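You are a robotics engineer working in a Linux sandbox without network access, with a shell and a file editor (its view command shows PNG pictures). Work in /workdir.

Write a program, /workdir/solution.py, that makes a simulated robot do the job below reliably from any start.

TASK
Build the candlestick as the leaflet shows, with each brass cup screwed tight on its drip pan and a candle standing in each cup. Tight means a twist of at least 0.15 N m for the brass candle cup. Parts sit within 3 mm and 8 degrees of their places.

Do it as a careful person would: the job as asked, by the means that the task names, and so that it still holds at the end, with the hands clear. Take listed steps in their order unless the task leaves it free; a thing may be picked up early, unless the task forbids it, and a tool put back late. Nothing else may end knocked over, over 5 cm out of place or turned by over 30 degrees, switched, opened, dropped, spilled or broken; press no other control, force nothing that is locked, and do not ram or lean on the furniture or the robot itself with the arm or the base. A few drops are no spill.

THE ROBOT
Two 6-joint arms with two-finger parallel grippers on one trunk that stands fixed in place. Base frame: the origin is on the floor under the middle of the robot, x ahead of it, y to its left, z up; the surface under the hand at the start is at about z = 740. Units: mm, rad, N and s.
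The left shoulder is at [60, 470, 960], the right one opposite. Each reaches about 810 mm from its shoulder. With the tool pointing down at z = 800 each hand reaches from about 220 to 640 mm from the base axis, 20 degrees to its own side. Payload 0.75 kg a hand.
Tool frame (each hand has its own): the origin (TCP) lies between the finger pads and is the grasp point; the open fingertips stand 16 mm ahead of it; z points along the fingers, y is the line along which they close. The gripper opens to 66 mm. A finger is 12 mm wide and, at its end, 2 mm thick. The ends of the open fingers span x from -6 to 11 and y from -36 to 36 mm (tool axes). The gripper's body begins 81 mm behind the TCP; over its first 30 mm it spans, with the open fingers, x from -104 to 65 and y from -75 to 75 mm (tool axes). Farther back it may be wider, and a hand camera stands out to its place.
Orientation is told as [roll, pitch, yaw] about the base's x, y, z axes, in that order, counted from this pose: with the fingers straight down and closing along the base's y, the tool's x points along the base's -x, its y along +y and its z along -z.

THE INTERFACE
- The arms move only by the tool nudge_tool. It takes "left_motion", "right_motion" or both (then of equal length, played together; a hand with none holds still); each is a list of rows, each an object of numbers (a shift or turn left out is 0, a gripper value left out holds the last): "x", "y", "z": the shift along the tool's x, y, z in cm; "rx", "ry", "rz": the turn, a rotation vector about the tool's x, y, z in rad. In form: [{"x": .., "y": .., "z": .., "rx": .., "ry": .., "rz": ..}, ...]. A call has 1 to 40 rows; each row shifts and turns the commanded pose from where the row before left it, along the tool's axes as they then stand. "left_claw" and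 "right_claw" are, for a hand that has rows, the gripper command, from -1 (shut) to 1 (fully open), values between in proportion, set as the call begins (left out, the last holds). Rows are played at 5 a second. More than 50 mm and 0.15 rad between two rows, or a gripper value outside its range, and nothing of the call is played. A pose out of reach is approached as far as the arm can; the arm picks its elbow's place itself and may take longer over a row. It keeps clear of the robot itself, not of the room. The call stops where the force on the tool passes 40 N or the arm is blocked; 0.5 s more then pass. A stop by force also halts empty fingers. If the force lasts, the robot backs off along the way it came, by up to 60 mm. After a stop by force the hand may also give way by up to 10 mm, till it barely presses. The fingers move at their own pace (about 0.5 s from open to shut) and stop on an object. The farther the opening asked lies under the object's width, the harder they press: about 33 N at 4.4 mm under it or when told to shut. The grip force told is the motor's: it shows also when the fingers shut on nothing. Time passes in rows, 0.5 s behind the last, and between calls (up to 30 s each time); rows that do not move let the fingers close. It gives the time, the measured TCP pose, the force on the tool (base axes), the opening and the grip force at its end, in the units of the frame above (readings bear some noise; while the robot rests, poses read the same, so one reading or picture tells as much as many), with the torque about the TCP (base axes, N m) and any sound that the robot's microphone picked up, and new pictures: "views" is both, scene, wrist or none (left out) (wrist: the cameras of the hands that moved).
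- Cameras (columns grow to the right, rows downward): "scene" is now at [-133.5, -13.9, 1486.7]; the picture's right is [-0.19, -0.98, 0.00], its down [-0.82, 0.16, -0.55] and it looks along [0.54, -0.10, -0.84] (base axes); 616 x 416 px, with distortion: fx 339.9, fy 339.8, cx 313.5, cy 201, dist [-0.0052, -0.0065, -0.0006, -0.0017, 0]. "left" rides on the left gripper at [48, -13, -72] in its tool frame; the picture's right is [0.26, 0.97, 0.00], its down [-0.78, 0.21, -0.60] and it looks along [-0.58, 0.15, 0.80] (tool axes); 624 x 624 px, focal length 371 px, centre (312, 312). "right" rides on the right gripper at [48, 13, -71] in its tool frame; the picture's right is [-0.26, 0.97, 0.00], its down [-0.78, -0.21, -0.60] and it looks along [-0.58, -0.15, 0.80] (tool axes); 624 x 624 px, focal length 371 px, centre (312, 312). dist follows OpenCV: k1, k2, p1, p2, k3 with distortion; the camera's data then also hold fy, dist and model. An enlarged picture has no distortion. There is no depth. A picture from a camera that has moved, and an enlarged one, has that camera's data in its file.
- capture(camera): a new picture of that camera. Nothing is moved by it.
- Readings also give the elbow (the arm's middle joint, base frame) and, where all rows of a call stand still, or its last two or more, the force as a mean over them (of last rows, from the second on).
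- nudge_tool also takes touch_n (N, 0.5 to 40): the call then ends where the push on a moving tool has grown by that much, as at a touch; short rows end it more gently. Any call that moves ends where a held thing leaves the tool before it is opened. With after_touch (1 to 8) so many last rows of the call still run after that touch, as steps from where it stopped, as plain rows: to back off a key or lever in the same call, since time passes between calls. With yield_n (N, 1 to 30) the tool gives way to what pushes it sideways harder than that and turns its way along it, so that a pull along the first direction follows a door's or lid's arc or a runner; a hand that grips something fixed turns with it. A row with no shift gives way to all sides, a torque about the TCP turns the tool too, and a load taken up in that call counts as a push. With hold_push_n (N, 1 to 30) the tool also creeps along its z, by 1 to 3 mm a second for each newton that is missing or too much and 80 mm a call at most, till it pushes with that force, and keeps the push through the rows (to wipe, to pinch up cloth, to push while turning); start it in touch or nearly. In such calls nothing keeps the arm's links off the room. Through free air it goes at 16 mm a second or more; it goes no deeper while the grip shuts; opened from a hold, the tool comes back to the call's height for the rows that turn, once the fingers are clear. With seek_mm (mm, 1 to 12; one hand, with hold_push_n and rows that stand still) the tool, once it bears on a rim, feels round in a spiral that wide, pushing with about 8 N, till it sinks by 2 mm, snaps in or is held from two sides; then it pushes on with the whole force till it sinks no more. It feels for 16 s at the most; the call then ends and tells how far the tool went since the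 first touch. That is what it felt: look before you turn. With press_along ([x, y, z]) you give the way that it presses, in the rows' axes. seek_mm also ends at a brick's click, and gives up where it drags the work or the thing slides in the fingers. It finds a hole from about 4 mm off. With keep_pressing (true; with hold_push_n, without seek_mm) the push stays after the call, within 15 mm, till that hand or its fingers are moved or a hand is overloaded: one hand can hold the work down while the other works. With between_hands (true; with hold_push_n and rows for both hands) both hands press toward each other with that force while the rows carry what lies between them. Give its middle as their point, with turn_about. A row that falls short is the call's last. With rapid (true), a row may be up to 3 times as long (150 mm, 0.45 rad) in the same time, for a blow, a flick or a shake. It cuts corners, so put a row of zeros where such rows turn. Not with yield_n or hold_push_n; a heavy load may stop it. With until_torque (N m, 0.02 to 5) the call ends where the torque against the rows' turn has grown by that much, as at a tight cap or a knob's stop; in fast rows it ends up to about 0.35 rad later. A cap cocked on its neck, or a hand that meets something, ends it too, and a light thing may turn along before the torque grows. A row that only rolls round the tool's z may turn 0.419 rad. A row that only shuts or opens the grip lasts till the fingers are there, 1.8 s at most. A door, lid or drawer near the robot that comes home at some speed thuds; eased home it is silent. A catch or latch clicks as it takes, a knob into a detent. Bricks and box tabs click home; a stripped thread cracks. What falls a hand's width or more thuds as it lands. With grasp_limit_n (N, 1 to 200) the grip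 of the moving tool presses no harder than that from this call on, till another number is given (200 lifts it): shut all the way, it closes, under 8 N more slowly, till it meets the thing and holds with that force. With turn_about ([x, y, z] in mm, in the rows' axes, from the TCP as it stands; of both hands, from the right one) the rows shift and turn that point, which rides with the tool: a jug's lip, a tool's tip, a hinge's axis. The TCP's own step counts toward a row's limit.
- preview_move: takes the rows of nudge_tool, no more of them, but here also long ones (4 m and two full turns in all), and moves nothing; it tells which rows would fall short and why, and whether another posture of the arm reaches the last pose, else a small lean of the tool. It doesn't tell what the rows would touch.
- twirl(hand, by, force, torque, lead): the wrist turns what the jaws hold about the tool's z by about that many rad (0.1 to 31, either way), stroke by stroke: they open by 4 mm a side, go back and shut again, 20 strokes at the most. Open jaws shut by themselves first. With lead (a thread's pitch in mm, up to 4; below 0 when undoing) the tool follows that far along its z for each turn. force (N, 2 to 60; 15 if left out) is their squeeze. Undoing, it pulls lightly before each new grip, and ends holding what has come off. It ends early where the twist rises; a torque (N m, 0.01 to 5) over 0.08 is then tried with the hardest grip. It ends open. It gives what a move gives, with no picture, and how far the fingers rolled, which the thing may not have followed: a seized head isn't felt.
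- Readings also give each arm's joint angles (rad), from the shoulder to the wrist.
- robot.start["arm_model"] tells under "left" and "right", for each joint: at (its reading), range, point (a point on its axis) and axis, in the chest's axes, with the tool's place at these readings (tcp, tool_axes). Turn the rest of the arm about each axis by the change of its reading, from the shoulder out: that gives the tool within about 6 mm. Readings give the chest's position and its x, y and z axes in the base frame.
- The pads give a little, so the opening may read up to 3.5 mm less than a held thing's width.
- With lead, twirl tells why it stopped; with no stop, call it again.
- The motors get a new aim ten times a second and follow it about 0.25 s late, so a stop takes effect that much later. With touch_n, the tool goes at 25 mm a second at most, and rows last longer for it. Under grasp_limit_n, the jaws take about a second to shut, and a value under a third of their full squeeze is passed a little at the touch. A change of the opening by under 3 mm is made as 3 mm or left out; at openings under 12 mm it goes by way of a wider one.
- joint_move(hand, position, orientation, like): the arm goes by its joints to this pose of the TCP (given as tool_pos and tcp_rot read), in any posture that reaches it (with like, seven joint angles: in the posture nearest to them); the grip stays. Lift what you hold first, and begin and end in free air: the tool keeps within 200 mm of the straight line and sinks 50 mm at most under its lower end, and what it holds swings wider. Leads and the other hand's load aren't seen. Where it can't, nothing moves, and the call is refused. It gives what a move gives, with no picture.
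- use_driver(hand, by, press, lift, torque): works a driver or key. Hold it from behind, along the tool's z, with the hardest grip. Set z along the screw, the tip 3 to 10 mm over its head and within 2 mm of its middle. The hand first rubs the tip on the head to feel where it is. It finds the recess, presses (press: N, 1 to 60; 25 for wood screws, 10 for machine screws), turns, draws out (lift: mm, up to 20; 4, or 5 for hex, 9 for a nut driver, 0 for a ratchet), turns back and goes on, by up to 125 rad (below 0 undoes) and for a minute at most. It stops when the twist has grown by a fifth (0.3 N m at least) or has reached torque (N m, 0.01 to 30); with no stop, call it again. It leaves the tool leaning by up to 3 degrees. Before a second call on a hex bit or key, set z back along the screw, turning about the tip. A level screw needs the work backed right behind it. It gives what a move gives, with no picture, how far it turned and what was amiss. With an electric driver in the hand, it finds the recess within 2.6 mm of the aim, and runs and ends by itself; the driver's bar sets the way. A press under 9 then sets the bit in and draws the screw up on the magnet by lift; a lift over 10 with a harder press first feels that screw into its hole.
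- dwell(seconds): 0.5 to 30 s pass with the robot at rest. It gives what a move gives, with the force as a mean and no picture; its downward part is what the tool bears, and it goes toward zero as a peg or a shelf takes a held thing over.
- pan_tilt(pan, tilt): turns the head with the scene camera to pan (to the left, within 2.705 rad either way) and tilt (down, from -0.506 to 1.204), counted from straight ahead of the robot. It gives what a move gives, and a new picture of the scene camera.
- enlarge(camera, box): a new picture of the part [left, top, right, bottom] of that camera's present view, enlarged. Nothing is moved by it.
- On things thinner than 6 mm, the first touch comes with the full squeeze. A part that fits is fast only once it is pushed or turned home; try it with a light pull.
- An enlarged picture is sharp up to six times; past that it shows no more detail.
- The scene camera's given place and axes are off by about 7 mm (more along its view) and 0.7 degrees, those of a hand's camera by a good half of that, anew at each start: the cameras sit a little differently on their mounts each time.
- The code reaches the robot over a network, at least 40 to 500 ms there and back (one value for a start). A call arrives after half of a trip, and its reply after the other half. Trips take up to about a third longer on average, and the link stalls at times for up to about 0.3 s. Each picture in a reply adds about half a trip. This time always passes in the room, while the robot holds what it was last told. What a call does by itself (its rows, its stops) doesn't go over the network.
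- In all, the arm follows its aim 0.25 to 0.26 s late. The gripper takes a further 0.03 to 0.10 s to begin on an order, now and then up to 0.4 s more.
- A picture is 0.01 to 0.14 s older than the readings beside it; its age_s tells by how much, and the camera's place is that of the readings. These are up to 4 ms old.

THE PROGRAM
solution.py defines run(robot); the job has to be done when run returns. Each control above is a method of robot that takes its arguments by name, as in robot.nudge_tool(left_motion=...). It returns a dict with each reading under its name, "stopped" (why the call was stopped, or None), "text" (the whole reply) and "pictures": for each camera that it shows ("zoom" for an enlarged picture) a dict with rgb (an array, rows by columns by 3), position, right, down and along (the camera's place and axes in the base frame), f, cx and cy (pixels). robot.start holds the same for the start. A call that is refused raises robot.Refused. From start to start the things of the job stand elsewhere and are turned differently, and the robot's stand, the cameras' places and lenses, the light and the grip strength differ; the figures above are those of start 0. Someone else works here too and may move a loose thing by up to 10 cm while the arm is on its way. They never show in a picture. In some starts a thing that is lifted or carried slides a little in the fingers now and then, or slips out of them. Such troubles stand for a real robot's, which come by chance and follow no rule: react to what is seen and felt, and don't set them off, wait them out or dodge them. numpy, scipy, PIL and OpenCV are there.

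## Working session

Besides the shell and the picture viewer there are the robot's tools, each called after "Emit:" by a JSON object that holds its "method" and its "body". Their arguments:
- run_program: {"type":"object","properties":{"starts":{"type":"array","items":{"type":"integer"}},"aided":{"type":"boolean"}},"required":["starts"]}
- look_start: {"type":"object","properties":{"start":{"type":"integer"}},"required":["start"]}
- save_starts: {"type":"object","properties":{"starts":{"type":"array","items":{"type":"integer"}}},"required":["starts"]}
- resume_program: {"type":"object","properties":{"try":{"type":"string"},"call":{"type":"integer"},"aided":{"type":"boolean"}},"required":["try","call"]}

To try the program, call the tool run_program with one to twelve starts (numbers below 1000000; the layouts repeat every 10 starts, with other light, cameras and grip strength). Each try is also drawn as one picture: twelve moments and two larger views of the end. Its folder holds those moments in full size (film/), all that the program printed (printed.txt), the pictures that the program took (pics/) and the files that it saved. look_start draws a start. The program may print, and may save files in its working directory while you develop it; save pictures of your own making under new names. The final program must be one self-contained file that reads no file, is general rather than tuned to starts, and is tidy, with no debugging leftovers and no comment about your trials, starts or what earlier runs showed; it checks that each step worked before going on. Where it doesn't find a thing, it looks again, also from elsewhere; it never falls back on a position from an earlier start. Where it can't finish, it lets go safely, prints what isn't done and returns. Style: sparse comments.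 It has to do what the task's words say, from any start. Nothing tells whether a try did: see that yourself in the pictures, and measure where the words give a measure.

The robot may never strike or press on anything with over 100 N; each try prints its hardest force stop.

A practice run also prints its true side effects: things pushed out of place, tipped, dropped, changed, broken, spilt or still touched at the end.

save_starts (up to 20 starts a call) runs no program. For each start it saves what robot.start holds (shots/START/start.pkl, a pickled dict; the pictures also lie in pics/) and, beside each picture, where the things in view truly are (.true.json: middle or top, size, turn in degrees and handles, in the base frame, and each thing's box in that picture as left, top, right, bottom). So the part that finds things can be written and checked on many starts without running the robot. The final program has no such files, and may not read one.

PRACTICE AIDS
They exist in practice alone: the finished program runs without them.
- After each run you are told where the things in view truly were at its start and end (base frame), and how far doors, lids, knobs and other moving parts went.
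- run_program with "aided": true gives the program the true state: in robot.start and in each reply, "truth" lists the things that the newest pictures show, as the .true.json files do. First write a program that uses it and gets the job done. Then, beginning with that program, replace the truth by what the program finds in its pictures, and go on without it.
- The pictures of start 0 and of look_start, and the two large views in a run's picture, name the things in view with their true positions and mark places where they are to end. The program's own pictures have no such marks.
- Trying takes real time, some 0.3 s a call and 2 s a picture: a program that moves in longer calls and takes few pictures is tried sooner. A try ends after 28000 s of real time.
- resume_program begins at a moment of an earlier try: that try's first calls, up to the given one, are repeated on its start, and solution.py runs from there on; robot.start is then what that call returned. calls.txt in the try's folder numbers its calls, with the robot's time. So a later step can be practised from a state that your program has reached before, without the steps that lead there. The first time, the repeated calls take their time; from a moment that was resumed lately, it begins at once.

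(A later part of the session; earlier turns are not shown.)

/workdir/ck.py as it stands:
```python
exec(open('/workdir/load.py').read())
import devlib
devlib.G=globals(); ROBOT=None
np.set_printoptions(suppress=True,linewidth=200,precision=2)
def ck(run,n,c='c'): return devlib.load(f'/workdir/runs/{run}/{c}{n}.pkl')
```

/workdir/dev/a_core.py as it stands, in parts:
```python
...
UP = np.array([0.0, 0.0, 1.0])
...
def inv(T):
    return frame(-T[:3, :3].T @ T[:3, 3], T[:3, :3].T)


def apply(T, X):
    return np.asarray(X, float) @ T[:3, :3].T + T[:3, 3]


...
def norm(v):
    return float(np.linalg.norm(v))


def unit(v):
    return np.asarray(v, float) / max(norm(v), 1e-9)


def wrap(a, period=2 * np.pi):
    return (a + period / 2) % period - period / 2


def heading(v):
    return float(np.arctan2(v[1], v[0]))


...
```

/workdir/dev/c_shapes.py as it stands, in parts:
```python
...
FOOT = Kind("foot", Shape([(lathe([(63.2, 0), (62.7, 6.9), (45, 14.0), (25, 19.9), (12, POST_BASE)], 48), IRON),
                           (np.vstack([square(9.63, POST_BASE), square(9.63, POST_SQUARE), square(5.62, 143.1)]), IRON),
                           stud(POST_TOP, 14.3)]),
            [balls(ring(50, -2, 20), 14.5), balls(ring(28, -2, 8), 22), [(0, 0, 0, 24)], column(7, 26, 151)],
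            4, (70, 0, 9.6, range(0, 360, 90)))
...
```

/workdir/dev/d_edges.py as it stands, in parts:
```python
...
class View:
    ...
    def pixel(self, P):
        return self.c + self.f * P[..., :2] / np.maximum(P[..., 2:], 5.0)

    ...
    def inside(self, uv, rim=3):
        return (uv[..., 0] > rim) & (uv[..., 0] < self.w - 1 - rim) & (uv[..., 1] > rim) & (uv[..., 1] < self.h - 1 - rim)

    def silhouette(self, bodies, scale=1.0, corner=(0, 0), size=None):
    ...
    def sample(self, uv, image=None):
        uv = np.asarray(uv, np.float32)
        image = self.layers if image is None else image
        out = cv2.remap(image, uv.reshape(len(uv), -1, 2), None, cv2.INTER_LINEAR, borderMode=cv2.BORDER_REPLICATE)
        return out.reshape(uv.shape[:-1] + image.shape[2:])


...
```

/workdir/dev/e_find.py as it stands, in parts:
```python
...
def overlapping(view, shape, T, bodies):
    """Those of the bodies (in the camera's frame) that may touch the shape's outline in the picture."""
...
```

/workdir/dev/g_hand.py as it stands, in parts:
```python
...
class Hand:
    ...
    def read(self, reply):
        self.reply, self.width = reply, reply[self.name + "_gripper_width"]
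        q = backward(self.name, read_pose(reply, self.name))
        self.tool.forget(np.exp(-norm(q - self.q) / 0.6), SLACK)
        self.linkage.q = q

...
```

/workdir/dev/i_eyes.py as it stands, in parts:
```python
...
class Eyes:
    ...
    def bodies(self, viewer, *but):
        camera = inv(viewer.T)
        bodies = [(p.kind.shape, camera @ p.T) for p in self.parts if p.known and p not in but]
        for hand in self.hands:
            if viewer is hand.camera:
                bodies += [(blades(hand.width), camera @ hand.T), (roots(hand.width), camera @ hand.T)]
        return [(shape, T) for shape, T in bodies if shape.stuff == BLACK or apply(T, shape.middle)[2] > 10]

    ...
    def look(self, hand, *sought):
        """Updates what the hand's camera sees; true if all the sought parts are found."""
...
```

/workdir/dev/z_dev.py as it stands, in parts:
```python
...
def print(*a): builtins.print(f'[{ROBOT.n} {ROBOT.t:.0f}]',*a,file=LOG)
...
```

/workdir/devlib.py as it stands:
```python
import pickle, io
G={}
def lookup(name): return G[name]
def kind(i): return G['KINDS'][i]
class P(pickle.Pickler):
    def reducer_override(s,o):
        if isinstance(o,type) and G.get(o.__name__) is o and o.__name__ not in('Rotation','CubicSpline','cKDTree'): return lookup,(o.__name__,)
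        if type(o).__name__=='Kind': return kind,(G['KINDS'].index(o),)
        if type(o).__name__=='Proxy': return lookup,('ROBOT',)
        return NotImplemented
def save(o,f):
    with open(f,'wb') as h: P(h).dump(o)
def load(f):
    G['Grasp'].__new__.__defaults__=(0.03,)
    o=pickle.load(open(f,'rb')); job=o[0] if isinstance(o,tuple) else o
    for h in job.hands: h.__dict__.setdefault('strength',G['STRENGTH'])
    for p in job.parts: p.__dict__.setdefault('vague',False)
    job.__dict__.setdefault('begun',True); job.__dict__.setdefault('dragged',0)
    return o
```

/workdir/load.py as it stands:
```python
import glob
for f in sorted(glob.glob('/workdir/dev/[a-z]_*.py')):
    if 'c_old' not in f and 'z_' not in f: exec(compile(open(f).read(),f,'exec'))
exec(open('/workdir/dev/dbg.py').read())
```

View /workdir/m.png

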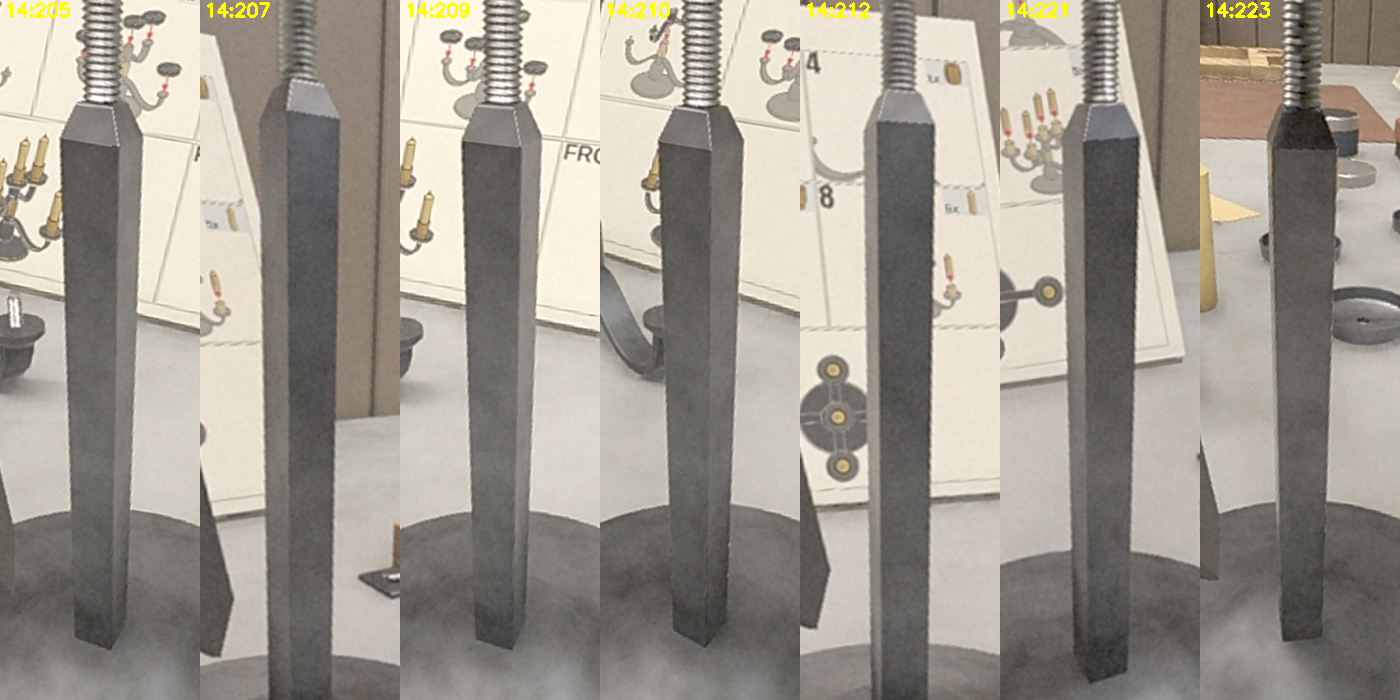

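```bash
cd /workdir; cat > pt.py <<'EOF'
exec(open('ck.py').read())
import glob,re
def post_turn(view, T, hiding):
    eye = inv(T)[:3, 3] * (1, 1, 0)
    s = np.arange(-9, 9.01, 0.2)
    uv = view.pixel(apply(T, s[:, None, None] * np.cross(UP, unit(eye)) + np.arange(40, 135, 2.0)[:, None] * UP))
    free = (view.inside(uv) & (view.sample(uv, view.silhouette(hiding)) == 0)).all(0)
    if free.sum() < 15 or norm(eye) < 40:
        return None
    profile = np.log(view.sample(uv[:, free])[..., 0] + 10).mean(1)
    slope = np.gradient(profile)
    a, b = np.argmin(slope * (np.abs(s + 5.8) < 2)), np.argmax(slope * (np.abs(s - 5.8) < 2))
    inner, n = profile[a + 4:b - 3], np.arange(1, b - a - 7)
    sums = np.cumsum(inner - inner.mean())[:-1]
    k = np.argmax(sums ** 2 / n / n[::-1])
    contrast = abs(sums[k]) * len(inner) / n[k] / n[::-1][k]
    sharp = abs(inner[min(k+3,len(inner)-1)]-inner[max(k-2,0)])
    share = (k + 4.5) / (b - a)
    turn = np.arctan2(share, 1 - share)
    return wrap(heading(eye) + turn, np.pi / 2), wrap(heading(eye) - turn, np.pi / 2),wrap(heading(eye), np.pi / 2), turn, s[b] - s[a], contrast, sharp, min(-slope[a], slope[b]), free.sum()
for run in sys.argv[1:]:
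    for l in open(f'runs/{run}/log.txt'):
        m=re.match(r'\[(\d+) \d+\] +look .*?foo[\d.!/]+ d\[.*?e\[[^]]*\]y(-?\d+)',l)
        if not m: continue
        n=int(m[1]); job,hand,sought=ck(run,n,'k')
        if job.slots[2].part: break
        job.look(hand,*sought); v=job.view; T=inv(v.T)@job.foot.T
        r=post_turn(v,T,overlapping(v,FOOT.shape,T,job.bodies(hand.camera,job.foot)))
        if r: print(run[-2:],n,'err',m[2],'-> %.0f %.0f %.0f turn %.0f'%tuple(np.degrees([wrap(np.radians(int(m[2]))+x,np.pi/2) for x in r[:3]]+[r[3]])),'width %.1f (%.1f) contrast %.2f sharp %.2f edge %.2f n %d'%(r[4],9.63*(np.cos(r[3])+np.sin(r[3])),*r[5:]),hand.held and hand.held.kind.name)
EOF
export OMP_NUM_THREADS=1; (python3 pt.py 027_start1{0,1,2,3,4} > a.txt & python3 pt.py 027_start1{5,6,7,8,9} 021_start{3,6,8,9} > b.txt; wait); cat a.txt b.txt
```

```text
10 185 err -2 -> -3 22 -35 turn 32 width 13.2 (13.3) contrast 0.08 sharp 0.09 edge 0.22 n 25 None
10 186 err -1 -> -21 44 12 turn 57 width 10.0 (13.3) contrast 0.06 sharp 0.02 edge 0.14 n 48 None
10 197 err 4 -> -43 -29 9 turn 38 width 10.2 (13.5) contrast 0.05 sharp 0.01 edge 0.17 n 45 None
10 210 err 3 -> -24 14 40 turn 26 width 13.2 (12.9) contrast 0.05 sharp 0.01 edge 0.07 n 36 ball
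11 250 err 12 -> 3 -6 44 turn 49 width 13.2 (13.6) contrast 0.16 sharp 0.04 edge 0.10 n 21 None
11 251 err 3 -> 3 36 20 turn 73 width 11.8 (12.0) contrast 0.46 sharp 0.30 edge 0.07 n 26 None
11 262 err 5 -> -38 -36 8 turn 44 width 9.6 (13.6) contrast 0.05 sharp 0.01 edge 0.15 n 29 None
11 359 err 5 -> -5 -37 -21 turn 16 width 12.2 (11.9) contrast 0.07 sharp 0.07 edge 0.09 n 35 ball
11 427 err 4 -> 7 36 -23 turn 31 width 12.6 (13.2) contrast 0.05 sharp 0.03 edge 0.06 n 48 ball
12 235 err 3 -> 2 44 23 turn 69 width 12.6 (12.4) contrast 0.31 sharp 0.16 edge 0.11 n 26 None
12 236 err 1 -> 2 19 10 turn 81 width 11.2 (11.0) contrast 0.39 sharp 0.41 edge 0.13 n 30 None
12 247 err -1 -> 43 -31 6 turn 37 width 10.0 (13.5) contrast 0.06 sharp 0.02 edge 0.16 n 30 None
12 259 err -1 -> -1 -34 28 turn 61 width 12.2 (13.1) contrast 0.09 sharp 0.17 edge 0.01 n 40 ball
12 282 err -1 -> 0 -34 28 turn 62 width 12.4 (13.0) contrast 0.12 sharp 0.16 edge 0.01 n 44 ball
12 301 err -0 -> 1 -32 29 turn 61 width 12.2 (13.1) contrast 0.12 sharp 0.18 edge 0.01 n 45 ball
12 319 err -0 -> -1 -28 31 turn 59 width 12.4 (13.2) contrast 0.14 sharp 0.17 edge 0.01 n 43 ball
13 162 err 7 -> -32 27 43 turn 15 width 13.4 (11.8) contrast 0.07 sharp 0.03 edge 0.22 n 15 None
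13 177 err -5 -> 39 36 -8 turn 46 width 9.6 (13.6) contrast 0.01 sharp 0.01 edge 0.24 n 38 None
14 205 err -41 -> 4 -44 25 turn 69 width 12.6 (12.4) contrast 0.23 sharp 0.28 edge 0.18 n 34 None
14 207 err 29 -> -3 31 -31 turn 28 width 13.0 (13.0) contrast 0.14 sharp 0.18 edge 0.21 n 19 None
14 209 err 40 -> 3 40 22 turn 71 width 12.2 (12.2) contrast 0.28 sharp 0.33 edge 0.16 n 34 None
14 210 err -26 -> 3 -26 33 turn 59 width 13.2 (13.2) contrast 0.05 sharp 0.12 edge 0.14 n 29 None
14 212 err -29 -> -2 -30 -16 turn 14 width 11.8 (11.6) contrast 0.45 sharp 0.49 edge 0.16 n 16 None
14 221 err -2 -> -3 -44 -24 turn 20 width 12.2 (12.4) contrast 0.24 sharp 0.28 edge 0.17 n 28 None
14 223 err -2 -> -25 12 -6 turn 72 width 10.0 (12.2) contrast 0.04 sharp 0.02 edge 0.16 n 35 None
14 232 err 1 -> 37 33 -10 turn 47 width 9.8 (13.6) contrast 0.02 sharp 0.01 edge 0.16 n 34 None
14 241 err 1 -> 4 -23 35 turn 59 width 12.4 (13.2) contrast 0.14 sharp 0.18 edge 0.01 n 48 ball
15 200 err -2 -> -3 19 -37 turn 34 width 13.2 (13.4) contrast 0.18 sharp 0.24 edge 0.19 n 46 None
15 201 err 0 -> -11 19 4 turn 75 width 10.0 (11.8) contrast 0.03 sharp 0.03 edge 0.14 n 21 None
15 208 err -1 -> 32 -11 10 turn 21 width 9.6 (12.5) contrast 0.01 sharp 0.01 edge 0.15 n 33 None
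15 220 err -2 -> 3 -3 -45 turn 48 width 12.8 (13.6) contrast 0.17 sharp 0.15 edge 0.01 n 48 ball
16 145 err -12 -> 30 -40 -5 turn 35 width 10.0 (13.4) contrast 0.07 sharp 0.02 edge 0.19 n 31 None
16 157 err -0 -> 39 -21 9 turn 30 width 9.6 (13.1) contrast 0.04 sharp 0.01 edge 0.23 n 44 None
16 170 err -0 -> -1 37 -27 turn 26 width 11.2 (12.9) contrast 0.11 sharp 0.13 edge 0.00 n 48 ball
17 214 err 5 -> 5 -20 37 turn 58 width 13.2 (13.3) contrast 0.22 sharp 0.09 edge 0.11 n 26 None
17 215 err 2 -> 18 6 12 turn 6 width 9.8 (10.6) contrast 0.01 sharp 0.02 edge 0.16 n 27 None
17 227 err 1 -> 4 24 14 turn 80 width 11.6 (11.1) contrast 0.17 sharp 0.17 edge 0.19 n 48 None
17 276 err -0 -> 8 -36 31 turn 67 width 13.0 (12.6) contrast 0.05 sharp 0.06 edge 0.05 n 32 ball
18 296 err -4 -> -44 31 -7 turn 52 width 9.4 (13.5) contrast 0.05 sharp 0.03 edge 0.24 n 27 None
18 307 err -2 -> 3 33 18 turn 75 width 11.8 (11.8) contrast 0.33 sharp 0.36 edge 0.02 n 48 ball
18 325 err -1 -> 5 34 19 turn 75 width 12.0 (11.8) contrast 0.35 sharp 0.36 edge 0.01 n 48 ball
19 153 err -4 -> -5 -42 -23 turn 18 width 12.4 (12.2) contrast 0.26 sharp 0.18 edge 0.07 n 30 None
19 154 err -2 -> 38 24 -14 turn 52 width 9.8 (13.5) contrast 0.04 sharp 0.01 edge 0.09 n 30 None
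19 163 err 0 -> -3 -28 -15 turn 12 width 11.6 (11.5) contrast 0.38 sharp 0.37 edge 0.11 n 41 None
19 176 err 0 -> -8 34 -32 turn 24 width 13.2 (12.7) contrast 0.16 sharp 0.11 edge 0.07 n 29 ball
19 258 err -0 -> -7 40 -29 turn 22 width 13.0 (12.5) contrast 0.15 sharp 0.14 edge 0.07 n 33 ball
19 360 err -0 -> 15 -14 0 turn 15 width 10.2 (11.7) contrast 0.03 sharp 0.02 edge 0.03 n 48 ball
t3 166 err -11 -> -16 18 1 turn 73 width 10.6 (12.0) contrast 0.02 sharp 0.01 edge 0.13 n 44 None
t3 175 err 1 -> 44 -24 10 turn 34 width 10.2 (13.4) contrast 0.02 sharp 0.02 edge 0.18 n 41 None
t6 141 err -4 -> 37 -39 -1 turn 38 width 9.8 (13.5) contrast 0.06 sharp 0.01 edge 0.18 n 30 None
t6 151 err -0 -> -43 -22 12 turn 34 width 9.6 (13.4) contrast 0.06 sharp 0.02 edge 0.14 n 30 None
t6 164 err -0 -> 3 -22 36 turn 57 width 13.0 (13.3) contrast 0.09 sharp 0.10 edge 0.03 n 48 ball
t6 180 err -0 -> 1 -18 36 turn 54 width 13.2 (13.4) contrast 0.10 sharp 0.13 edge 0.04 n 48 ball
t6 198 err 0 -> 1 -21 35 turn 56 width 13.2 (13.4) contrast 0.07 sharp 0.11 edge 0.03 n 48 ball
t6 217 err 0 -> 2 -21 36 turn 56 width 13.2 (13.4) contrast 0.11 sharp 0.14 edge 0.04 n 48 ball
t6 251 err 0 -> 2 -14 39 turn 53 width 13.2 (13.5) contrast 0.06 sharp 0.10 edge 0.04 n 48 ball
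t6 269 err 0 -> -10 45 -27 turn 18 width 12.8 (12.1) contrast 0.08 sharp 0.03 edge 0.05 n 48 ball
t8 249 err -3 -> -37 23 -7 turn 60 width 9.6 (13.1) contrast 0.01 sharp 0.02 edge 0.21 n 18 None
t8 250 err -2 -> 35 37 -9 turn 44 width 10.8 (13.6) contrast 0.03 sharp 0.01 edge 0.05 n 48 None
t8 259 err 1 -> 42 33 -7 turn 49 width 10.6 (13.6) contrast 0.03 sharp 0.01 edge 0.05 n 48 None
t8 260 err 1 -> 42 35 -6 turn 48 width 10.4 (13.6) contrast 0.02 sharp 0.01 edge 0.05 n 48 None
t8 269 err 0 -> 39 39 -6 turn 45 width 10.2 (13.6) contrast 0.02 sharp 0.01 edge 0.04 n 48 None
t8 270 err 0 -> 43 34 -7 turn 49 width 10.2 (13.6) contrast 0.02 sharp 0.01 edge 0.05 n 48 None
t8 280 err 1 -> 1 -15 -7 turn 8 width 10.6 (10.9) contrast 0.06 sharp 0.07 edge 0.04 n 48 None
t8 281 err 1 -> 41 37 -6 turn 47 width 10.2 (13.6) contrast 0.02 sharp 0.01 edge 0.05 n 48 None
t8 289 err 0 -> 41 32 -9 turn 49 width 10.6 (13.6) contrast 0.03 sharp 0.01 edge 0.04 n 48 None
t8 290 err 0 -> 39 39 -6 turn 45 width 10.2 (13.6) contrast 0.02 sharp 0.01 edge 0.05 n 48 None
t8 299 err 0 -> 39 35 -8 turn 47 width 10.6 (13.6) contrast 0.03 sharp 0.01 edge 0.04 n 48 None
t8 300 err 0 -> 44 31 -7 turn 51 width 10.6 (13.5) contrast 0.03 sharp 0.01 edge 0.05 n 48 None
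t8 308 err 1 -> 36 38 -8 turn 44 width 10.8 (13.6) contrast 0.03 sharp 0.01 edge 0.04 n 48 None
t8 309 err 1 -> 42 36 -6 turn 48 width 10.4 (13.6) contrast 0.02 sharp 0.00 edge 0.05 n 48 None
t8 317 err 0 -> 39 36 -7 turn 46 width 10.4 (13.6) contrast 0.03 sharp 0.01 edge 0.05 n 48 None
t8 318 err 0 -> 39 36 -7 turn 46 width 10.4 (13.6) contrast 0.02 sharp 0.01 edge 0.06 n 48 None
t8 328 err 0 -> 41 34 -7 turn 48 width 10.4 (13.6) contrast 0.02 sharp 0.01 edge 0.04 n 48 None
t8 329 err 0 -> 38 40 -6 turn 44 width 10.4 (13.6) contrast 0.02 sharp 0.01 edge 0.05 n 48 None
t8 338 err 0 -> 34 41 -8 turn 42 width 10.4 (13.6) contrast 0.03 sharp 0.01 edge 0.06 n 48 None
t8 339 err 1 -> 38 40 -6 turn 44 width 10.4 (13.6) contrast 0.02 sharp 0.01 edge 0.06 n 48 None
t8 347 err 1 -> 37 37 -8 turn 45 width 10.6 (13.6) contrast 0.03 sharp 0.01 edge 0.05 n 48 None
t8 348 err 0 -> 39 37 -7 turn 46 width 10.4 (13.6) contrast 0.02 sharp 0.01 edge 0.05 n 48 None
t8 360 err 0 -> -43 26 -8 turn 56 width 10.6 (13.4) contrast 0.03 sharp 0.01 edge 0.05 n 48 None
t8 361 err 0 -> 41 37 -6 turn 47 width 10.2 (13.6) contrast 0.02 sharp 0.01 edge 0.05 n 48 None
t8 369 err 0 -> 42 31 -8 turn 50 width 10.4 (13.6) contrast 0.03 sharp 0.01 edge 0.04 n 48 None
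t8 370 err 0 -> 44 33 -7 turn 50 width 10.4 (13.6) contrast 0.02 sharp 0.00 edge 0.05 n 48 None
t8 379 err 0 -> 35 39 -8 turn 43 width 10.6 (13.6) contrast 0.03 sharp 0.01 edge 0.04 n 48 None
t8 380 err 0 -> 39 39 -6 turn 45 width 10.2 (13.6) contrast 0.02 sharp 0.01 edge 0.05 n 48 None
t8 389 err 0 -> 37 37 -8 turn 45 width 10.6 (13.6) contrast 0.03 sharp 0.01 edge 0.05 n 48 None
t8 390 err 0 -> 34 43 -6 turn 41 width 10.2 (13.6) contrast 0.02 sharp 0.01 edge 0.05 n 48 None
t8 398 err 1 -> 37 35 -9 turn 46 width 10.8 (13.6) contrast 0.03 sharp 0.01 edge 0.03 n 48 None
t8 399 err 1 -> -37 25 -6 turn 59 width 10.4 (13.2) contrast 0.03 sharp 0.01 edge 0.05 n 48 None
t8 407 err 0 -> 41 34 -7 turn 48 width 10.4 (13.6) contrast 0.03 sharp 0.01 edge 0.06 n 48 None
t8 408 err 0 -> 39 37 -7 turn 46 width 10.4 (13.6) contrast 0.02 sharp 0.01 edge 0.06 n 48 None
t8 416 err 0 -> 42 35 -7 turn 48 width 10.4 (13.6) contrast 0.02 sharp 0.00 edge 0.04 n 48 None
t8 417 err 0 -> 39 37 -7 turn 46 width 10.4 (13.6) contrast 0.02 sharp 0.01 edge 0.06 n 48 None
t8 425 err 1 -> 36 38 -8 turn 44 width 10.8 (13.6) contrast 0.03 sharp 0.01 edge 0.04 n 48 None
t8 426 err 0 -> -38 24 -7 turn 59 width 10.4 (13.2) contrast 0.02 sharp 0.01 edge 0.05 n 48 None
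t8 435 err -0 -> -42 28 -7 turn 55 width 10.4 (13.4) contrast 0.02 sharp 0.01 edge 0.05 n 48 None
t8 436 err 0 -> 42 35 -7 turn 48 width 10.4 (13.6) contrast 0.02 sharp 0.01 edge 0.05 n 48 None
t8 445 err 0 -> 42 33 -8 turn 49 width 10.6 (13.6) contrast 0.03 sharp 0.01 edge 0.05 n 48 None
t8 446 err 0 -> 39 39 -6 turn 45 width 10.2 (13.6) contrast 0.02 sharp 0.01 edge 0.05 n 48 None
t8 454 err 0 -> 39 32 -9 turn 48 width 10.8 (13.6) contrast 0.03 sharp 0.01 edge 0.04 n 48 None
t8 455 err 0 -> 38 38 -7 turn 45 width 10.2 (13.6) contrast 0.02 sharp 0.01 edge 0.05 n 48 None
t8 462 err 1 -> 42 35 -6 turn 48 width 10.4 (13.6) contrast 0.02 sharp 0.01 edge 0.03 n 48 None
t8 463 err 1 -> 31 -43 -6 turn 37 width 10.4 (13.5) contrast 0.02 sharp 0.01 edge 0.05 n 48 None
t8 471 err 0 -> 40 33 -8 turn 48 width 10.4 (13.6) contrast 0.03 sharp 0.01 edge 0.04 n 48 None
t8 472 err 0 -> 34 42 -7 turn 41 width 10.6 (13.6) contrast 0.03 sharp 0.01 edge 0.06 n 48 None
t8 484 err 0 -> 39 35 -8 turn 47 width 10.6 (13.6) contrast 0.03 sharp 0.01 edge 0.04 n 48 None
t8 485 err 0 -> 39 37 -7 turn 46 width 10.4 (13.6) contrast 0.02 sharp 0.01 edge 0.05 n 48 None
t8 492 err 1 -> 39 37 -7 turn 46 width 10.4 (13.6) contrast 0.02 sharp 0.01 edge 0.04 n 48 None
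t8 493 err 1 -> 38 40 -6 turn 44 width 10.4 (13.6) contrast 0.02 sharp 0.01 edge 0.06 n 48 None
t8 503 err 0 -> -36 25 -6 turn 60 width 10.0 (13.2) contrast 0.02 sharp 0.01 edge 0.03 n 48 None
t8 504 err 0 -> 39 39 -6 turn 45 width 10.2 (13.6) contrast 0.02 sharp 0.00 edge 0.05 n 48 None
t8 515 err 1 -> 38 40 -6 turn 44 width 10.4 (13.6) contrast 0.03 sharp 0.01 edge 0.04 n 48 None
t8 516 err 1 -> 39 39 -6 turn 45 width 10.2 (13.6) contrast 0.02 sharp 0.01 edge 0.05 n 48 None
t8 523 err 1 -> 38 36 -8 turn 46 width 10.8 (13.6) contrast 0.03 sharp 0.01 edge 0.04 n 48 None
t8 524 err 1 -> -33 23 -5 turn 62 width 10.0 (13.0) contrast 0.02 sharp 0.01 edge 0.06 n 48 None
t8 531 err 1 -> 34 42 -7 turn 41 width 10.6 (13.6) contrast 0.03 sharp 0.01 edge 0.05 n 48 None
t8 532 err 1 -> 40 38 -6 turn 46 width 10.4 (13.6) contrast 0.03 sharp 0.01 edge 0.05 n 48 None
t8 542 err 1 -> -44 31 -7 turn 53 width 10.4 (13.5) contrast 0.02 sharp 0.01 edge 0.05 n 48 None
t8 543 err 1 -> 38 40 -6 turn 44 width 10.4 (13.6) contrast 0.02 sharp 0.01 edge 0.06 n 48 None
t8 550 err 1 -> 37 40 -7 turn 44 width 10.4 (13.6) contrast 0.03 sharp 0.01 edge 0.03 n 48 None
t8 551 err 1 -> 43 34 -6 turn 49 width 10.6 (13.6) contrast 0.03 sharp 0.01 edge 0.05 n 48 None
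t8 561 err 0 -> -44 30 -7 turn 53 width 10.4 (13.5) contrast 0.03 sharp 0.01 edge 0.05 n 48 None
t8 562 err 1 -> -41 29 -6 turn 55 width 10.4 (13.4) contrast 0.02 sharp 0.01 edge 0.06 n 48 None
t8 569 err 0 -> 41 35 -7 turn 48 width 10.4 (13.6) contrast 0.02 sharp 0.01 edge 0.05 n 48 None
t8 570 err 0 -> 37 39 -7 turn 44 width 10.4 (13.6) contrast 0.03 sharp 0.01 edge 0.06 n 48 None
t8 577 err 1 -> 38 34 -9 turn 47 width 10.6 (13.6) contrast 0.03 sharp 0.01 edge 0.03 n 48 None
t8 578 err 1 -> -37 25 -6 turn 59 width 10.4 (13.2) contrast 0.02 sharp 0.01 edge 0.04 n 48 None
t8 586 err 1 -> 37 37 -8 turn 45 width 10.6 (13.6) contrast 0.03 sharp 0.01 edge 0.04 n 48 None
t8 587 err 0 -> 36 41 -6 turn 43 width 10.2 (13.6) contrast 0.02 sharp 0.01 edge 0.06 n 48 None
t8 596 err 1 -> 39 35 -8 turn 47 width 10.6 (13.6) contrast 0.03 sharp 0.01 edge 0.04 n 48 None
t8 597 err 1 -> 36 42 -6 turn 42 width 10.4 (13.6) contrast 0.02 sharp 0.01 edge 0.05 n 48 None
t8 606 err 1 -> 38 40 -6 turn 44 width 10.4 (13.6) contrast 0.02 sharp 0.01 edge 0.05 n 48 None
t8 607 err 1 -> -33 22 -5 turn 62 width 10.2 (13.0) contrast 0.02 sharp 0.01 edge 0.05 n 48 None
t8 616 err 0 -> 39 35 -8 turn 47 width 10.6 (13.6) contrast 0.03 sharp 0.01 edge 0.03 n 48 None
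t8 617 err 1 -> 38 40 -6 turn 44 width 10.4 (13.6) contrast 0.02 sharp 0.01 edge 0.05 n 48 None
t8 625 err 2 -> 37 39 -7 turn 44 width 10.8 (13.6) contrast 0.03 sharp 0.01 edge 0.04 n 48 None
t8 626 err 1 -> 42 37 -6 turn 47 width 10.2 (13.6) contrast 0.02 sharp 0.01 edge 0.05 n 48 None
t8 635 err 1 -> 42 33 -8 turn 49 width 10.6 (13.6) contrast 0.03 sharp 0.01 edge 0.05 n 48 None
t8 636 err 1 -> 44 35 -6 turn 49 width 10.2 (13.6) contrast 0.02 sharp 0.01 edge 0.05 n 48 None
t8 644 err 0 -> 36 -45 -5 turn 40 width 9.8 (13.6) contrast 0.02 sharp 0.01 edge 0.04 n 48 None
t8 645 err 0 -> 39 37 -7 turn 46 width 10.4 (13.6) contrast 0.03 sharp 0.01 edge 0.05 n 48 None
t8 653 err 1 -> 0 -16 -8 turn 8 width 10.6 (10.9) contrast 0.07 sharp 0.08 edge 0.03 n 48 None
t8 654 err 1 -> 45 34 -6 turn 50 width 10.4 (13.6) contrast 0.02 sharp 0.01 edge 0.05 n 48 None
t8 661 err 0 -> 37 39 -7 turn 44 width 10.4 (13.6) contrast 0.03 sharp 0.01 edge 0.05 n 48 None
t8 662 err 0 -> 43 32 -7 turn 50 width 10.4 (13.6) contrast 0.03 sharp 0.01 edge 0.06 n 48 None
t8 670 err 1 -> 44 33 -6 turn 50 width 10.4 (13.6) contrast 0.03 sharp 0.01 edge 0.05 n 48 None
t8 671 err 1 -> 40 38 -6 turn 46 width 10.4 (13.6) contrast 0.02 sharp 0.01 edge 0.05 n 48 None
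t8 679 err 1 -> 37 42 -5 turn 43 width 10.2 (13.6) contrast 0.02 sharp 0.01 edge 0.03 n 48 None
t8 680 err 1 -> 40 38 -6 turn 46 width 10.4 (13.6) contrast 0.03 sharp 0.01 edge 0.05 n 48 None
t8 689 err 1 -> 36 43 -6 turn 42 width 10.4 (13.6) contrast 0.02 sharp 0.01 edge 0.03 n 48 None
t8 690 err 1 -> 41 37 -6 turn 47 width 10.6 (13.6) contrast 0.03 sharp 0.01 edge 0.06 n 48 None
t8 697 err 1 -> 40 36 -7 turn 47 width 10.6 (13.6) contrast 0.02 sharp 0.01 edge 0.06 n 48 None
t8 698 err 1 -> 33 44 -6 turn 40 width 10.4 (13.6) contrast 0.03 sharp 0.01 edge 0.05 n 48 None
t8 710 err 1 -> -35 24 -6 turn 60 width 10.2 (13.1) contrast 0.02 sharp 0.01 edge 0.03 n 48 None
t8 711 err 1 -> 42 36 -6 turn 48 width 10.4 (13.6) contrast 0.02 sharp 0.01 edge 0.06 n 48 None
t8 721 err 1 -> 42 35 -6 turn 48 width 10.4 (13.6) contrast 0.03 sharp 0.01 edge 0.05 n 48 None
t8 722 err 1 -> 36 42 -6 turn 42 width 10.4 (13.6) contrast 0.03 sharp 0.01 edge 0.06 n 48 None
t8 730 err 1 -> 38 38 -7 turn 45 width 10.6 (13.6) contrast 0.03 sharp 0.01 edge 0.05 n 48 None
t8 731 err 1 -> 34 45 -5 turn 40 width 10.4 (13.6) contrast 0.02 sharp 0.01 edge 0.05 n 48 None
t8 739 err 1 -> 35 40 -8 turn 43 width 10.6 (13.6) contrast 0.03 sharp 0.01 edge 0.04 n 48 None
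t8 740 err 1 -> -39 27 -6 turn 57 width 10.4 (13.3) contrast 0.02 sharp 0.01 edge 0.05 n 48 None
t8 748 err 1 -> 40 36 -7 turn 47 width 10.6 (13.6) contrast 0.03 sharp 0.01 edge 0.05 n 48 None
t8 749 err 1 -> -35 25 -5 turn 60 width 10.2 (13.1) contrast 0.02 sharp 0.01 edge 0.05 n 48 None
t8 757 err 1 -> 40 40 -5 turn 45 width 10.2 (13.6) contrast 0.02 sharp 0.01 edge 0.03 n 48 None
t8 758 err 1 -> 44 33 -6 turn 50 width 10.4 (13.6) contrast 0.03 sharp 0.01 edge 0.07 n 48 None
t8 766 err 1 -> 35 41 -7 turn 42 width 10.8 (13.6) contrast 0.03 sharp 0.01 edge 0.05 n 48 None
t8 767 err 1 -> 41 39 -5 turn 46 width 10.0 (13.6) contrast 0.02 sharp 0.01 edge 0.05 n 48 None
t8 778 err 1 -> 40 36 -7 turn 47 width 10.6 (13.6) contrast 0.03 sharp 0.00 edge 0.05 n 48 None
t8 779 err 1 -> 41 37 -6 turn 47 width 10.2 (13.6) contrast 0.02 sharp 0.01 edge 0.05 n 48 None
t8 789 err 1 -> 2 -16 -7 turn 9 width 10.8 (11.0) contrast 0.05 sharp 0.06 edge 0.05 n 48 None
t8 790 err 1 -> 35 44 -6 turn 41 width 10.2 (13.6) contrast 0.02 sharp 0.01 edge 0.05 n 48 None
t8 797 err 1 -> 38 40 -6 turn 44 width 10.4 (13.6) contrast 0.02 sharp 0.01 edge 0.03 n 48 None
t8 798 err 1 -> 39 39 -6 turn 45 width 10.6 (13.6) contrast 0.03 sharp 0.01 edge 0.06 n 48 None
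t8 806 err 1 -> 40 40 -5 turn 45 width 10.2 (13.6) contrast 0.02 sharp 0.00 edge 0.03 n 48 None
t8 807 err 1 -> 36 42 -6 turn 42 width 10.4 (13.6) contrast 0.02 sharp 0.01 edge 0.06 n 48 None
t8 816 err 1 -> 2 -17 -7 turn 9 width 10.8 (11.0) contrast 0.06 sharp 0.07 edge 0.04 n 48 None
t8 817 err 1 -> -43 32 -6 turn 53 width 10.4 (13.5) contrast 0.02 sharp 0.00 edge 0.06 n 48 None
t8 826 err 1 -> 37 41 -6 turn 43 width 10.6 (13.6) contrast 0.03 sharp 0.01 edge 0.03 n 48 None
t8 827 err 1 -> -43 31 -6 turn 53 width 10.4 (13.5) contrast 0.03 sharp 0.01 edge 0.05 n 48 None
t8 835 err 1 -> 40 36 -7 turn 47 width 10.6 (13.6) contrast 0.03 sharp 0.01 edge 0.05 n 48 None
t8 836 err 1 -> 40 38 -6 turn 46 width 10.4 (13.6) contrast 0.02 sharp 0.01 edge 0.05 n 48 None
t8 844 err 1 -> -44 29 -7 turn 54 width 10.6 (13.5) contrast 0.03 sharp 0.01 edge 0.04 n 48 None
t8 845 err 1 -> -43 31 -6 turn 53 width 10.4 (13.5) contrast 0.02 sharp 0.00 edge 0.05 n 48 None
t8 854 err 1 -> 39 41 -5 turn 44 width 10.4 (13.6) contrast 0.02 sharp 0.01 edge 0.03 n 48 None
t8 855 err 1 -> 40 38 -6 turn 46 width 10.4 (13.6) contrast 0.03 sharp 0.01 edge 0.05 n 48 None
t8 864 err 1 -> 33 42 -8 turn 41 width 10.6 (13.6) contrast 0.03 sharp 0.01 edge 0.04 n 48 None
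t8 865 err 1 -> 44 33 -6 turn 50 width 10.4 (13.6) contrast 0.02 sharp 0.01 edge 0.06 n 48 None
t8 872 err 1 -> 36 42 -6 turn 42 width 10.4 (13.6) contrast 0.02 sharp 0.01 edge 0.04 n 48 None
t8 873 err 1 -> 45 34 -6 turn 50 width 10.4 (13.6) contrast 0.02 sharp 0.00 edge 0.05 n 48 None
t8 881 err 1 -> 35 44 -5 turn 41 width 10.2 (13.6) contrast 0.02 sharp 0.01 edge 0.04 n 48 None
t8 882 err 1 -> 40 38 -6 turn 46 width 10.4 (13.6) contrast 0.02 sharp 0.01 edge 0.05 n 48 None
t8 891 err 0 -> -33 22 -5 turn 62 width 10.2 (13.0) contrast 0.02 sharp 0.01 edge 0.04 n 48 None
t8 892 err 0 -> 43 32 -7 turn 50 width 10.4 (13.6) contrast 0.02 sharp 0.01 edge 0.06 n 48 None
t8 900 err 2 -> 37 39 -7 turn 44 width 10.8 (13.6) contrast 0.03 sharp 0.01 edge 0.04 n 48 None
t8 901 err 1 -> 38 41 -5 turn 44 width 10.0 (13.6) contrast 0.02 sharp 0.01 edge 0.05 n 48 None
t8 908 err 1 -> 38 40 -6 turn 44 width 10.4 (13.6) contrast 0.03 sharp 0.01 edge 0.04 n 48 None
t8 909 err 1 -> 41 35 -7 turn 48 width 10.4 (13.6) contrast 0.03 sharp 0.01 edge 0.06 n 48 None
t8 919 err 1 -> 45 34 -6 turn 50 width 10.4 (13.6) contrast 0.02 sharp 0.01 edge 0.04 n 48 None
t8 920 err 1 -> 44 33 -7 turn 50 width 10.4 (13.6) contrast 0.02 sharp 0.01 edge 0.07 n 48 None
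t8 928 err 1 -> 43 31 -8 turn 51 width 10.6 (13.5) contrast 0.03 sharp 0.01 edge 0.04 n 48 None
t8 929 err 1 -> -32 19 -6 turn 64 width 10.2 (12.8) contrast 0.03 sharp 0.01 edge 0.04 n 48 None
t8 939 err 0 -> 41 30 -10 turn 50 width 10.8 (13.6) contrast 0.03 sharp 0.00 edge 0.06 n 48 None
t8 940 err 0 -> 38 38 -7 turn 45 width 10.2 (13.6) contrast 0.02 sharp 0.01 edge 0.04 n 48 None
t8 951 err 0 -> 31 44 -8 turn 39 width 10.6 (13.5) contrast 0.02 sharp 0.01 edge 0.05 n 48 None
t8 952 err 0 -> 39 37 -7 turn 46 width 10.4 (13.6) contrast 0.02 sharp 0.01 edge 0.05 n 48 None
t8 961 err 0 -> 35 39 -8 turn 43 width 10.6 (13.6) contrast 0.03 sharp 0.01 edge 0.04 n 48 None
t8 962 err 0 -> 36 40 -7 turn 43 width 10.2 (13.6) contrast 0.02 sharp 0.01 edge 0.06 n 48 None
t8 969 err 0 -> 37 39 -7 turn 44 width 10.4 (13.6) contrast 0.02 sharp 0.01 edge 0.03 n 48 None
t8 970 err 0 -> 40 37 -7 turn 46 width 10.4 (13.6) contrast 0.03 sharp 0.01 edge 0.05 n 48 None
t8 977 err 0 -> 34 39 -8 turn 43 width 10.6 (13.6) contrast 0.02 sharp 0.01 edge 0.06 n 48 None
t8 978 err 0 -> 41 35 -7 turn 48 width 10.4 (13.6) contrast 0.02 sharp 0.01 edge 0.05 n 48 None
t8 987 err -0 -> -1 -17 -9 turn 8 width 10.6 (10.9) contrast 0.05 sharp 0.06 edge 0.04 n 48 None
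t8 988 err 0 -> 40 38 -6 turn 46 width 10.4 (13.6) contrast 0.02 sharp 0.01 edge 0.06 n 48 None
t8 996 err 0 -> 37 39 -7 turn 44 width 10.4 (13.6) contrast 0.02 sharp 0.01 edge 0.03 n 48 None
t8 997 err 0 -> 41 35 -7 turn 48 width 10.4 (13.6) contrast 0.03 sharp 0.01 edge 0.05 n 48 None
t8 1007 err 1 -> 34 40 -8 turn 42 width 10.8 (13.6) contrast 0.03 sharp 0.01 edge 0.05 n 48 None
t8 1008 err 1 -> 42 36 -6 turn 48 width 10.4 (13.6) contrast 0.02 sharp 0.01 edge 0.05 n 48 None
t8 1015 err 1 -> 38 38 -7 turn 45 width 10.6 (13.6) contrast 0.02 sharp 0.01 edge 0.04 n 48 None
t8 1016 err 1 -> 40 38 -6 turn 46 width 10.4 (13.6) contrast 0.02 sharp 0.01 edge 0.05 n 48 None
t8 1028 err 0 -> 39 39 -6 turn 45 width 10.2 (13.6) contrast 0.02 sharp 0.01 edge 0.02 n 48 None
t8 1029 err 0 -> 42 32 -8 turn 50 width 10.4 (13.6) contrast 0.02 sharp 0.01 edge 0.06 n 48 None
t8 1037 err 0 -> 41 37 -6 turn 47 width 10.2 (13.6) contrast 0.02 sharp 0.01 edge 0.03 n 48 None
t8 1038 err 0 -> 41 36 -6 turn 47 width 10.2 (13.6) contrast 0.02 sharp 0.01 edge 0.05 n 48 None
t8 1046 err 0 -> 36 34 -10 turn 46 width 10.8 (13.6) contrast 0.03 sharp 0.01 edge 0.06 n 48 None
t8 1047 err 0 -> 40 35 -7 turn 47 width 10.6 (13.6) contrast 0.03 sharp 0.01 edge 0.05 n 48 None
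t8 1056 err 0 -> 38 36 -8 turn 46 width 10.8 (13.6) contrast 0.03 sharp 0.01 edge 0.06 n 48 None
t8 1057 err 0 -> 37 39 -7 turn 44 width 10.4 (13.6) contrast 0.03 sharp 0.01 edge 0.04 n 48 None
t8 1066 err 0 -> 40 32 -9 turn 49 width 10.6 (13.6) contrast 0.03 sharp 0.01 edge 0.04 n 48 None
t8 1067 err 0 -> 39 37 -7 turn 46 width 10.4 (13.6) contrast 0.02 sharp 0.01 edge 0.05 n 48 None
t8 1076 err 0 -> 39 35 -8 turn 47 width 10.6 (13.6) contrast 0.03 sharp 0.01 edge 0.06 n 48 None
t8 1077 err 0 -> 41 35 -7 turn 48 width 10.4 (13.6) contrast 0.02 sharp 0.01 edge 0.04 n 48 None
t8 1087 err 1 -> 40 35 -7 turn 47 width 10.6 (13.6) contrast 0.02 sharp 0.00 edge 0.05 n 48 None
t8 1088 err 1 -> 37 41 -6 turn 43 width 10.2 (13.6) contrast 0.02 sharp 0.01 edge 0.05 n 48 None
t8 1097 err 1 -> 34 40 -8 turn 42 width 10.8 (13.6) contrast 0.02 sharp 0.01 edge 0.06 n 48 None
t8 1098 err 1 -> 39 39 -6 turn 45 width 10.2 (13.6) contrast 0.02 sharp 0.01 edge 0.05 n 48 None
t8 1108 err 0 -> 45 26 -10 turn 54 width 10.8 (13.4) contrast 0.02 sharp 0.00 edge 0.05 n 48 None
t8 1109 err 0 -> 37 39 -7 turn 44 width 10.4 (13.6) contrast 0.02 sharp 0.01 edge 0.05 n 48 None
t8 1118 err 0 -> 35 37 -9 turn 44 width 10.8 (13.6) contrast 0.03 sharp 0.01 edge 0.06 n 48 None
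t8 1119 err 0 -> 42 35 -6 turn 48 width 10.4 (13.6) contrast 0.02 sharp 0.01 edge 0.06 n 48 None
t8 1127 err 0 -> 38 35 -8 turn 46 width 10.8 (13.6) contrast 0.02 sharp 0.01 edge 0.06 n 48 None
t8 1128 err 0 -> 41 35 -7 turn 48 width 10.4 (13.6) contrast 0.03 sharp 0.01 edge 0.04 n 48 None
t8 1136 err -0 -> -43 25 -9 turn 56 width 10.6 (13.4) contrast 0.03 sharp 0.01 edge 0.06 n 48 None
t8 1137 err -0 -> 42 33 -7 turn 49 width 10.6 (13.6) contrast 0.02 sharp 0.01 edge 0.06 n 48 None
t8 1148 err 0 -> 40 33 -9 turn 48 width 10.8 (13.6) contrast 0.02 sharp 0.01 edge 0.06 n 48 None
t8 1149 err 0 -> 39 39 -6 turn 45 width 10.2 (13.6) contrast 0.02 sharp 0.01 edge 0.06 n 48 None
t8 1159 err 1 -> 42 31 -9 turn 50 width 10.8 (13.6) contrast 0.03 sharp 0.01 edge 0.04 n 48 None
t8 1160 err 1 -> 43 34 -6 turn 49 width 10.2 (13.6) contrast 0.02 sharp 0.01 edge 0.04 n 48 None
t8 1168 err 1 -> 41 34 -8 turn 48 width 10.8 (13.6) contrast 0.03 sharp 0.01 edge 0.06 n 48 None
t8 1169 err 0 -> 41 36 -7 turn 47 width 10.2 (13.6) contrast 0.02 sharp 0.01 edge 0.06 n 48 None
t8 1181 err 0 -> 35 33 -11 turn 46 width 10.8 (13.6) contrast 0.03 sharp 0.01 edge 0.04 n 48 None
t8 1182 err 0 -> -43 28 -7 turn 55 width 10.4 (13.4) contrast 0.03 sharp 0.01 edge 0.05 n 48 None
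t8 1191 err 0 -> 38 34 -9 turn 47 width 10.6 (13.6) contrast 0.03 sharp 0.01 edge 0.04 n 48 None
t8 1192 err 0 -> 41 35 -7 turn 48 width 10.4 (13.6) contrast 0.02 sharp 0.01 edge 0.05 n 48 None
t8 1200 err 0 -> 33 40 -8 turn 42 width 10.8 (13.6) contrast 0.02 sharp 0.01 edge 0.06 n 48 None
t8 1201 err 0 -> -32 19 -7 turn 64 width 10.2 (12.8) contrast 0.03 sharp 0.01 edge 0.05 n 48 None
t8 1210 err -0 -> 41 30 -10 turn 50 width 10.8 (13.6) contrast 0.03 sharp 0.01 edge 0.04 n 48 None
t8 1211 err -0 -> 41 33 -8 turn 49 width 10.6 (13.6) contrast 0.03 sharp 0.01 edge 0.06 n 48 None
t8 1219 err -0 -> 36 39 -8 turn 44 width 10.4 (13.6) contrast 0.02 sharp 0.01 edge 0.05 n 48 None
t8 1220 err 0 -> 37 39 -7 turn 44 width 10.4 (13.6) contrast 0.02 sharp 0.01 edge 0.05 n 48 None
t8 1230 err 1 -> 36 36 -9 turn 45 width 10.6 (13.6) contrast 0.03 sharp 0.01 edge 0.04 n 48 None
t8 1231 err 1 -> -44 32 -6 turn 52 width 10.2 (13.5) contrast 0.02 sharp 0.01 edge 0.05 n 48 None
t8 1241 err 1 -> 34 41 -8 turn 42 width 10.8 (13.6) contrast 0.02 sharp 0.01 edge 0.06 n 48 None
t8 1242 err 0 -> -36 23 -6 turn 60 width 10.2 (13.1) contrast 0.02 sharp 0.01 edge 0.05 n 48 None
t8 1251 err 1 -> 40 34 -8 turn 48 width 10.8 (13.6) contrast 0.03 sharp 0.01 edge 0.05 n 48 None
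t8 1252 err 1 -> 44 35 -6 turn 49 width 10.2 (13.6) contrast 0.02 sharp 0.01 edge 0.04 n 48 None
t8 1262 err 0 -> 38 36 -8 turn 46 width 10.8 (13.6) contrast 0.03 sharp 0.01 edge 0.06 n 48 None
t8 1263 err 0 -> 41 35 -7 turn 48 width 10.4 (13.6) contrast 0.02 sharp 0.01 edge 0.05 n 48 None
t8 1272 err 0 -> 39 34 -8 turn 47 width 10.6 (13.6) contrast 0.02 sharp 0.01 edge 0.06 n 48 None
t8 1273 err 0 -> -40 26 -7 turn 57 width 10.4 (13.3) contrast 0.02 sharp 0.00 edge 0.06 n 48 None
t8 1282 err 0 -> 43 30 -9 turn 51 width 10.6 (13.5) contrast 0.02 sharp 0.01 edge 0.06 n 48 None
t8 1283 err 0 -> 39 39 -6 turn 45 width 10.2 (13.6) contrast 0.02 sharp 0.01 edge 0.05 n 48 None
t8 1290 err -0 -> 41 31 -9 turn 50 width 10.8 (13.6) contrast 0.03 sharp 0.01 edge 0.06 n 48 None
t8 1291 err 0 -> 42 33 -8 turn 49 width 10.6 (13.6) contrast 0.03 sharp 0.00 edge 0.06 n 48 None
t8 1300 err 0 -> 43 32 -7 turn 50 width 10.4 (13.6) contrast 0.03 sharp 0.01 edge 0.05 n 48 None
t8 1301 err 0 -> 41 34 -8 turn 48 width 10.4 (13.6) contrast 0.03 sharp 0.01 edge 0.05 n 48 None
t8 1310 err 0 -> 42 31 -9 turn 50 width 10.8 (13.6) contrast 0.03 sharp 0.01 edge 0.06 n 48 None
t8 1311 err 0 -> 34 41 -8 turn 42 width 10.4 (13.6) contrast 0.02 sharp 0.01 edge 0.04 n 48 None
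t8 1320 err 0 -> 41 35 -7 turn 48 width 10.4 (13.6) contrast 0.02 sharp 0.01 edge 0.04 n 48 None
t8 1321 err 0 -> 34 41 -7 turn 42 width 10.4 (13.6) contrast 0.02 sharp 0.01 edge 0.05 n 48 None
t8 1330 err 0 -> 37 37 -8 turn 45 width 10.6 (13.6) contrast 0.02 sharp 0.01 edge 0.04 n 48 None
t8 1331 err 0 -> 39 37 -7 turn 46 width 10.4 (13.6) contrast 0.02 sharp 0.01 edge 0.05 n 48 None
t8 1342 err 0 -> 36 38 -8 turn 44 width 10.4 (13.6) contrast 0.02 sharp 0.01 edge 0.04 n 48 None
t8 1343 err 0 -> 39 37 -7 turn 46 width 10.4 (13.6) contrast 0.02 sharp 0.00 edge 0.05 n 48 None
t8 1352 err 1 -> 41 34 -7 turn 48 width 10.8 (13.6) contrast 0.03 sharp 0.01 edge 0.06 n 48 None
t8 1353 err 0 -> -43 28 -7 turn 55 width 10.4 (13.4) contrast 0.02 sharp 0.01 edge 0.04 n 48 None
t8 1361 err -0 -> 38 34 -9 turn 47 width 10.6 (13.6) contrast 0.03 sharp 0.01 edge 0.05 n 48 None
t8 1362 err 0 -> 43 32 -7 turn 50 width 10.4 (13.6) contrast 0.02 sharp 0.01 edge 0.05 n 48 None
t8 1371 err -0 -> 40 31 -9 turn 49 width 10.6 (13.6) contrast 0.03 sharp 0.01 edge 0.06 n 48 None
t8 1372 err 0 -> 34 41 -7 turn 42 width 10.4 (13.6) contrast 0.02 sharp 0.01 edge 0.05 n 48 None
t8 1383 err -0 -> 33 42 -7 turn 41 width 10.6 (13.6) contrast 0.03 sharp 0.01 edge 0.06 n 48 None
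t9 133 err -1 -> 31 27 -16 turn 47 width 9.8 (13.6) contrast 0.04 sharp 0.02 edge 0.08 n 34 None
t9 146 err 1 -> 35 38 -8 turn 44 width 9.6 (13.6) contrast 0.02 sharp 0.01 edge 0.14 n 43 None
t9 158 err 0 -> -18 -41 -29 turn 12 width 12.4 (11.4) contrast 0.04 sharp 0.03 edge 0.01 n 48 ball
```

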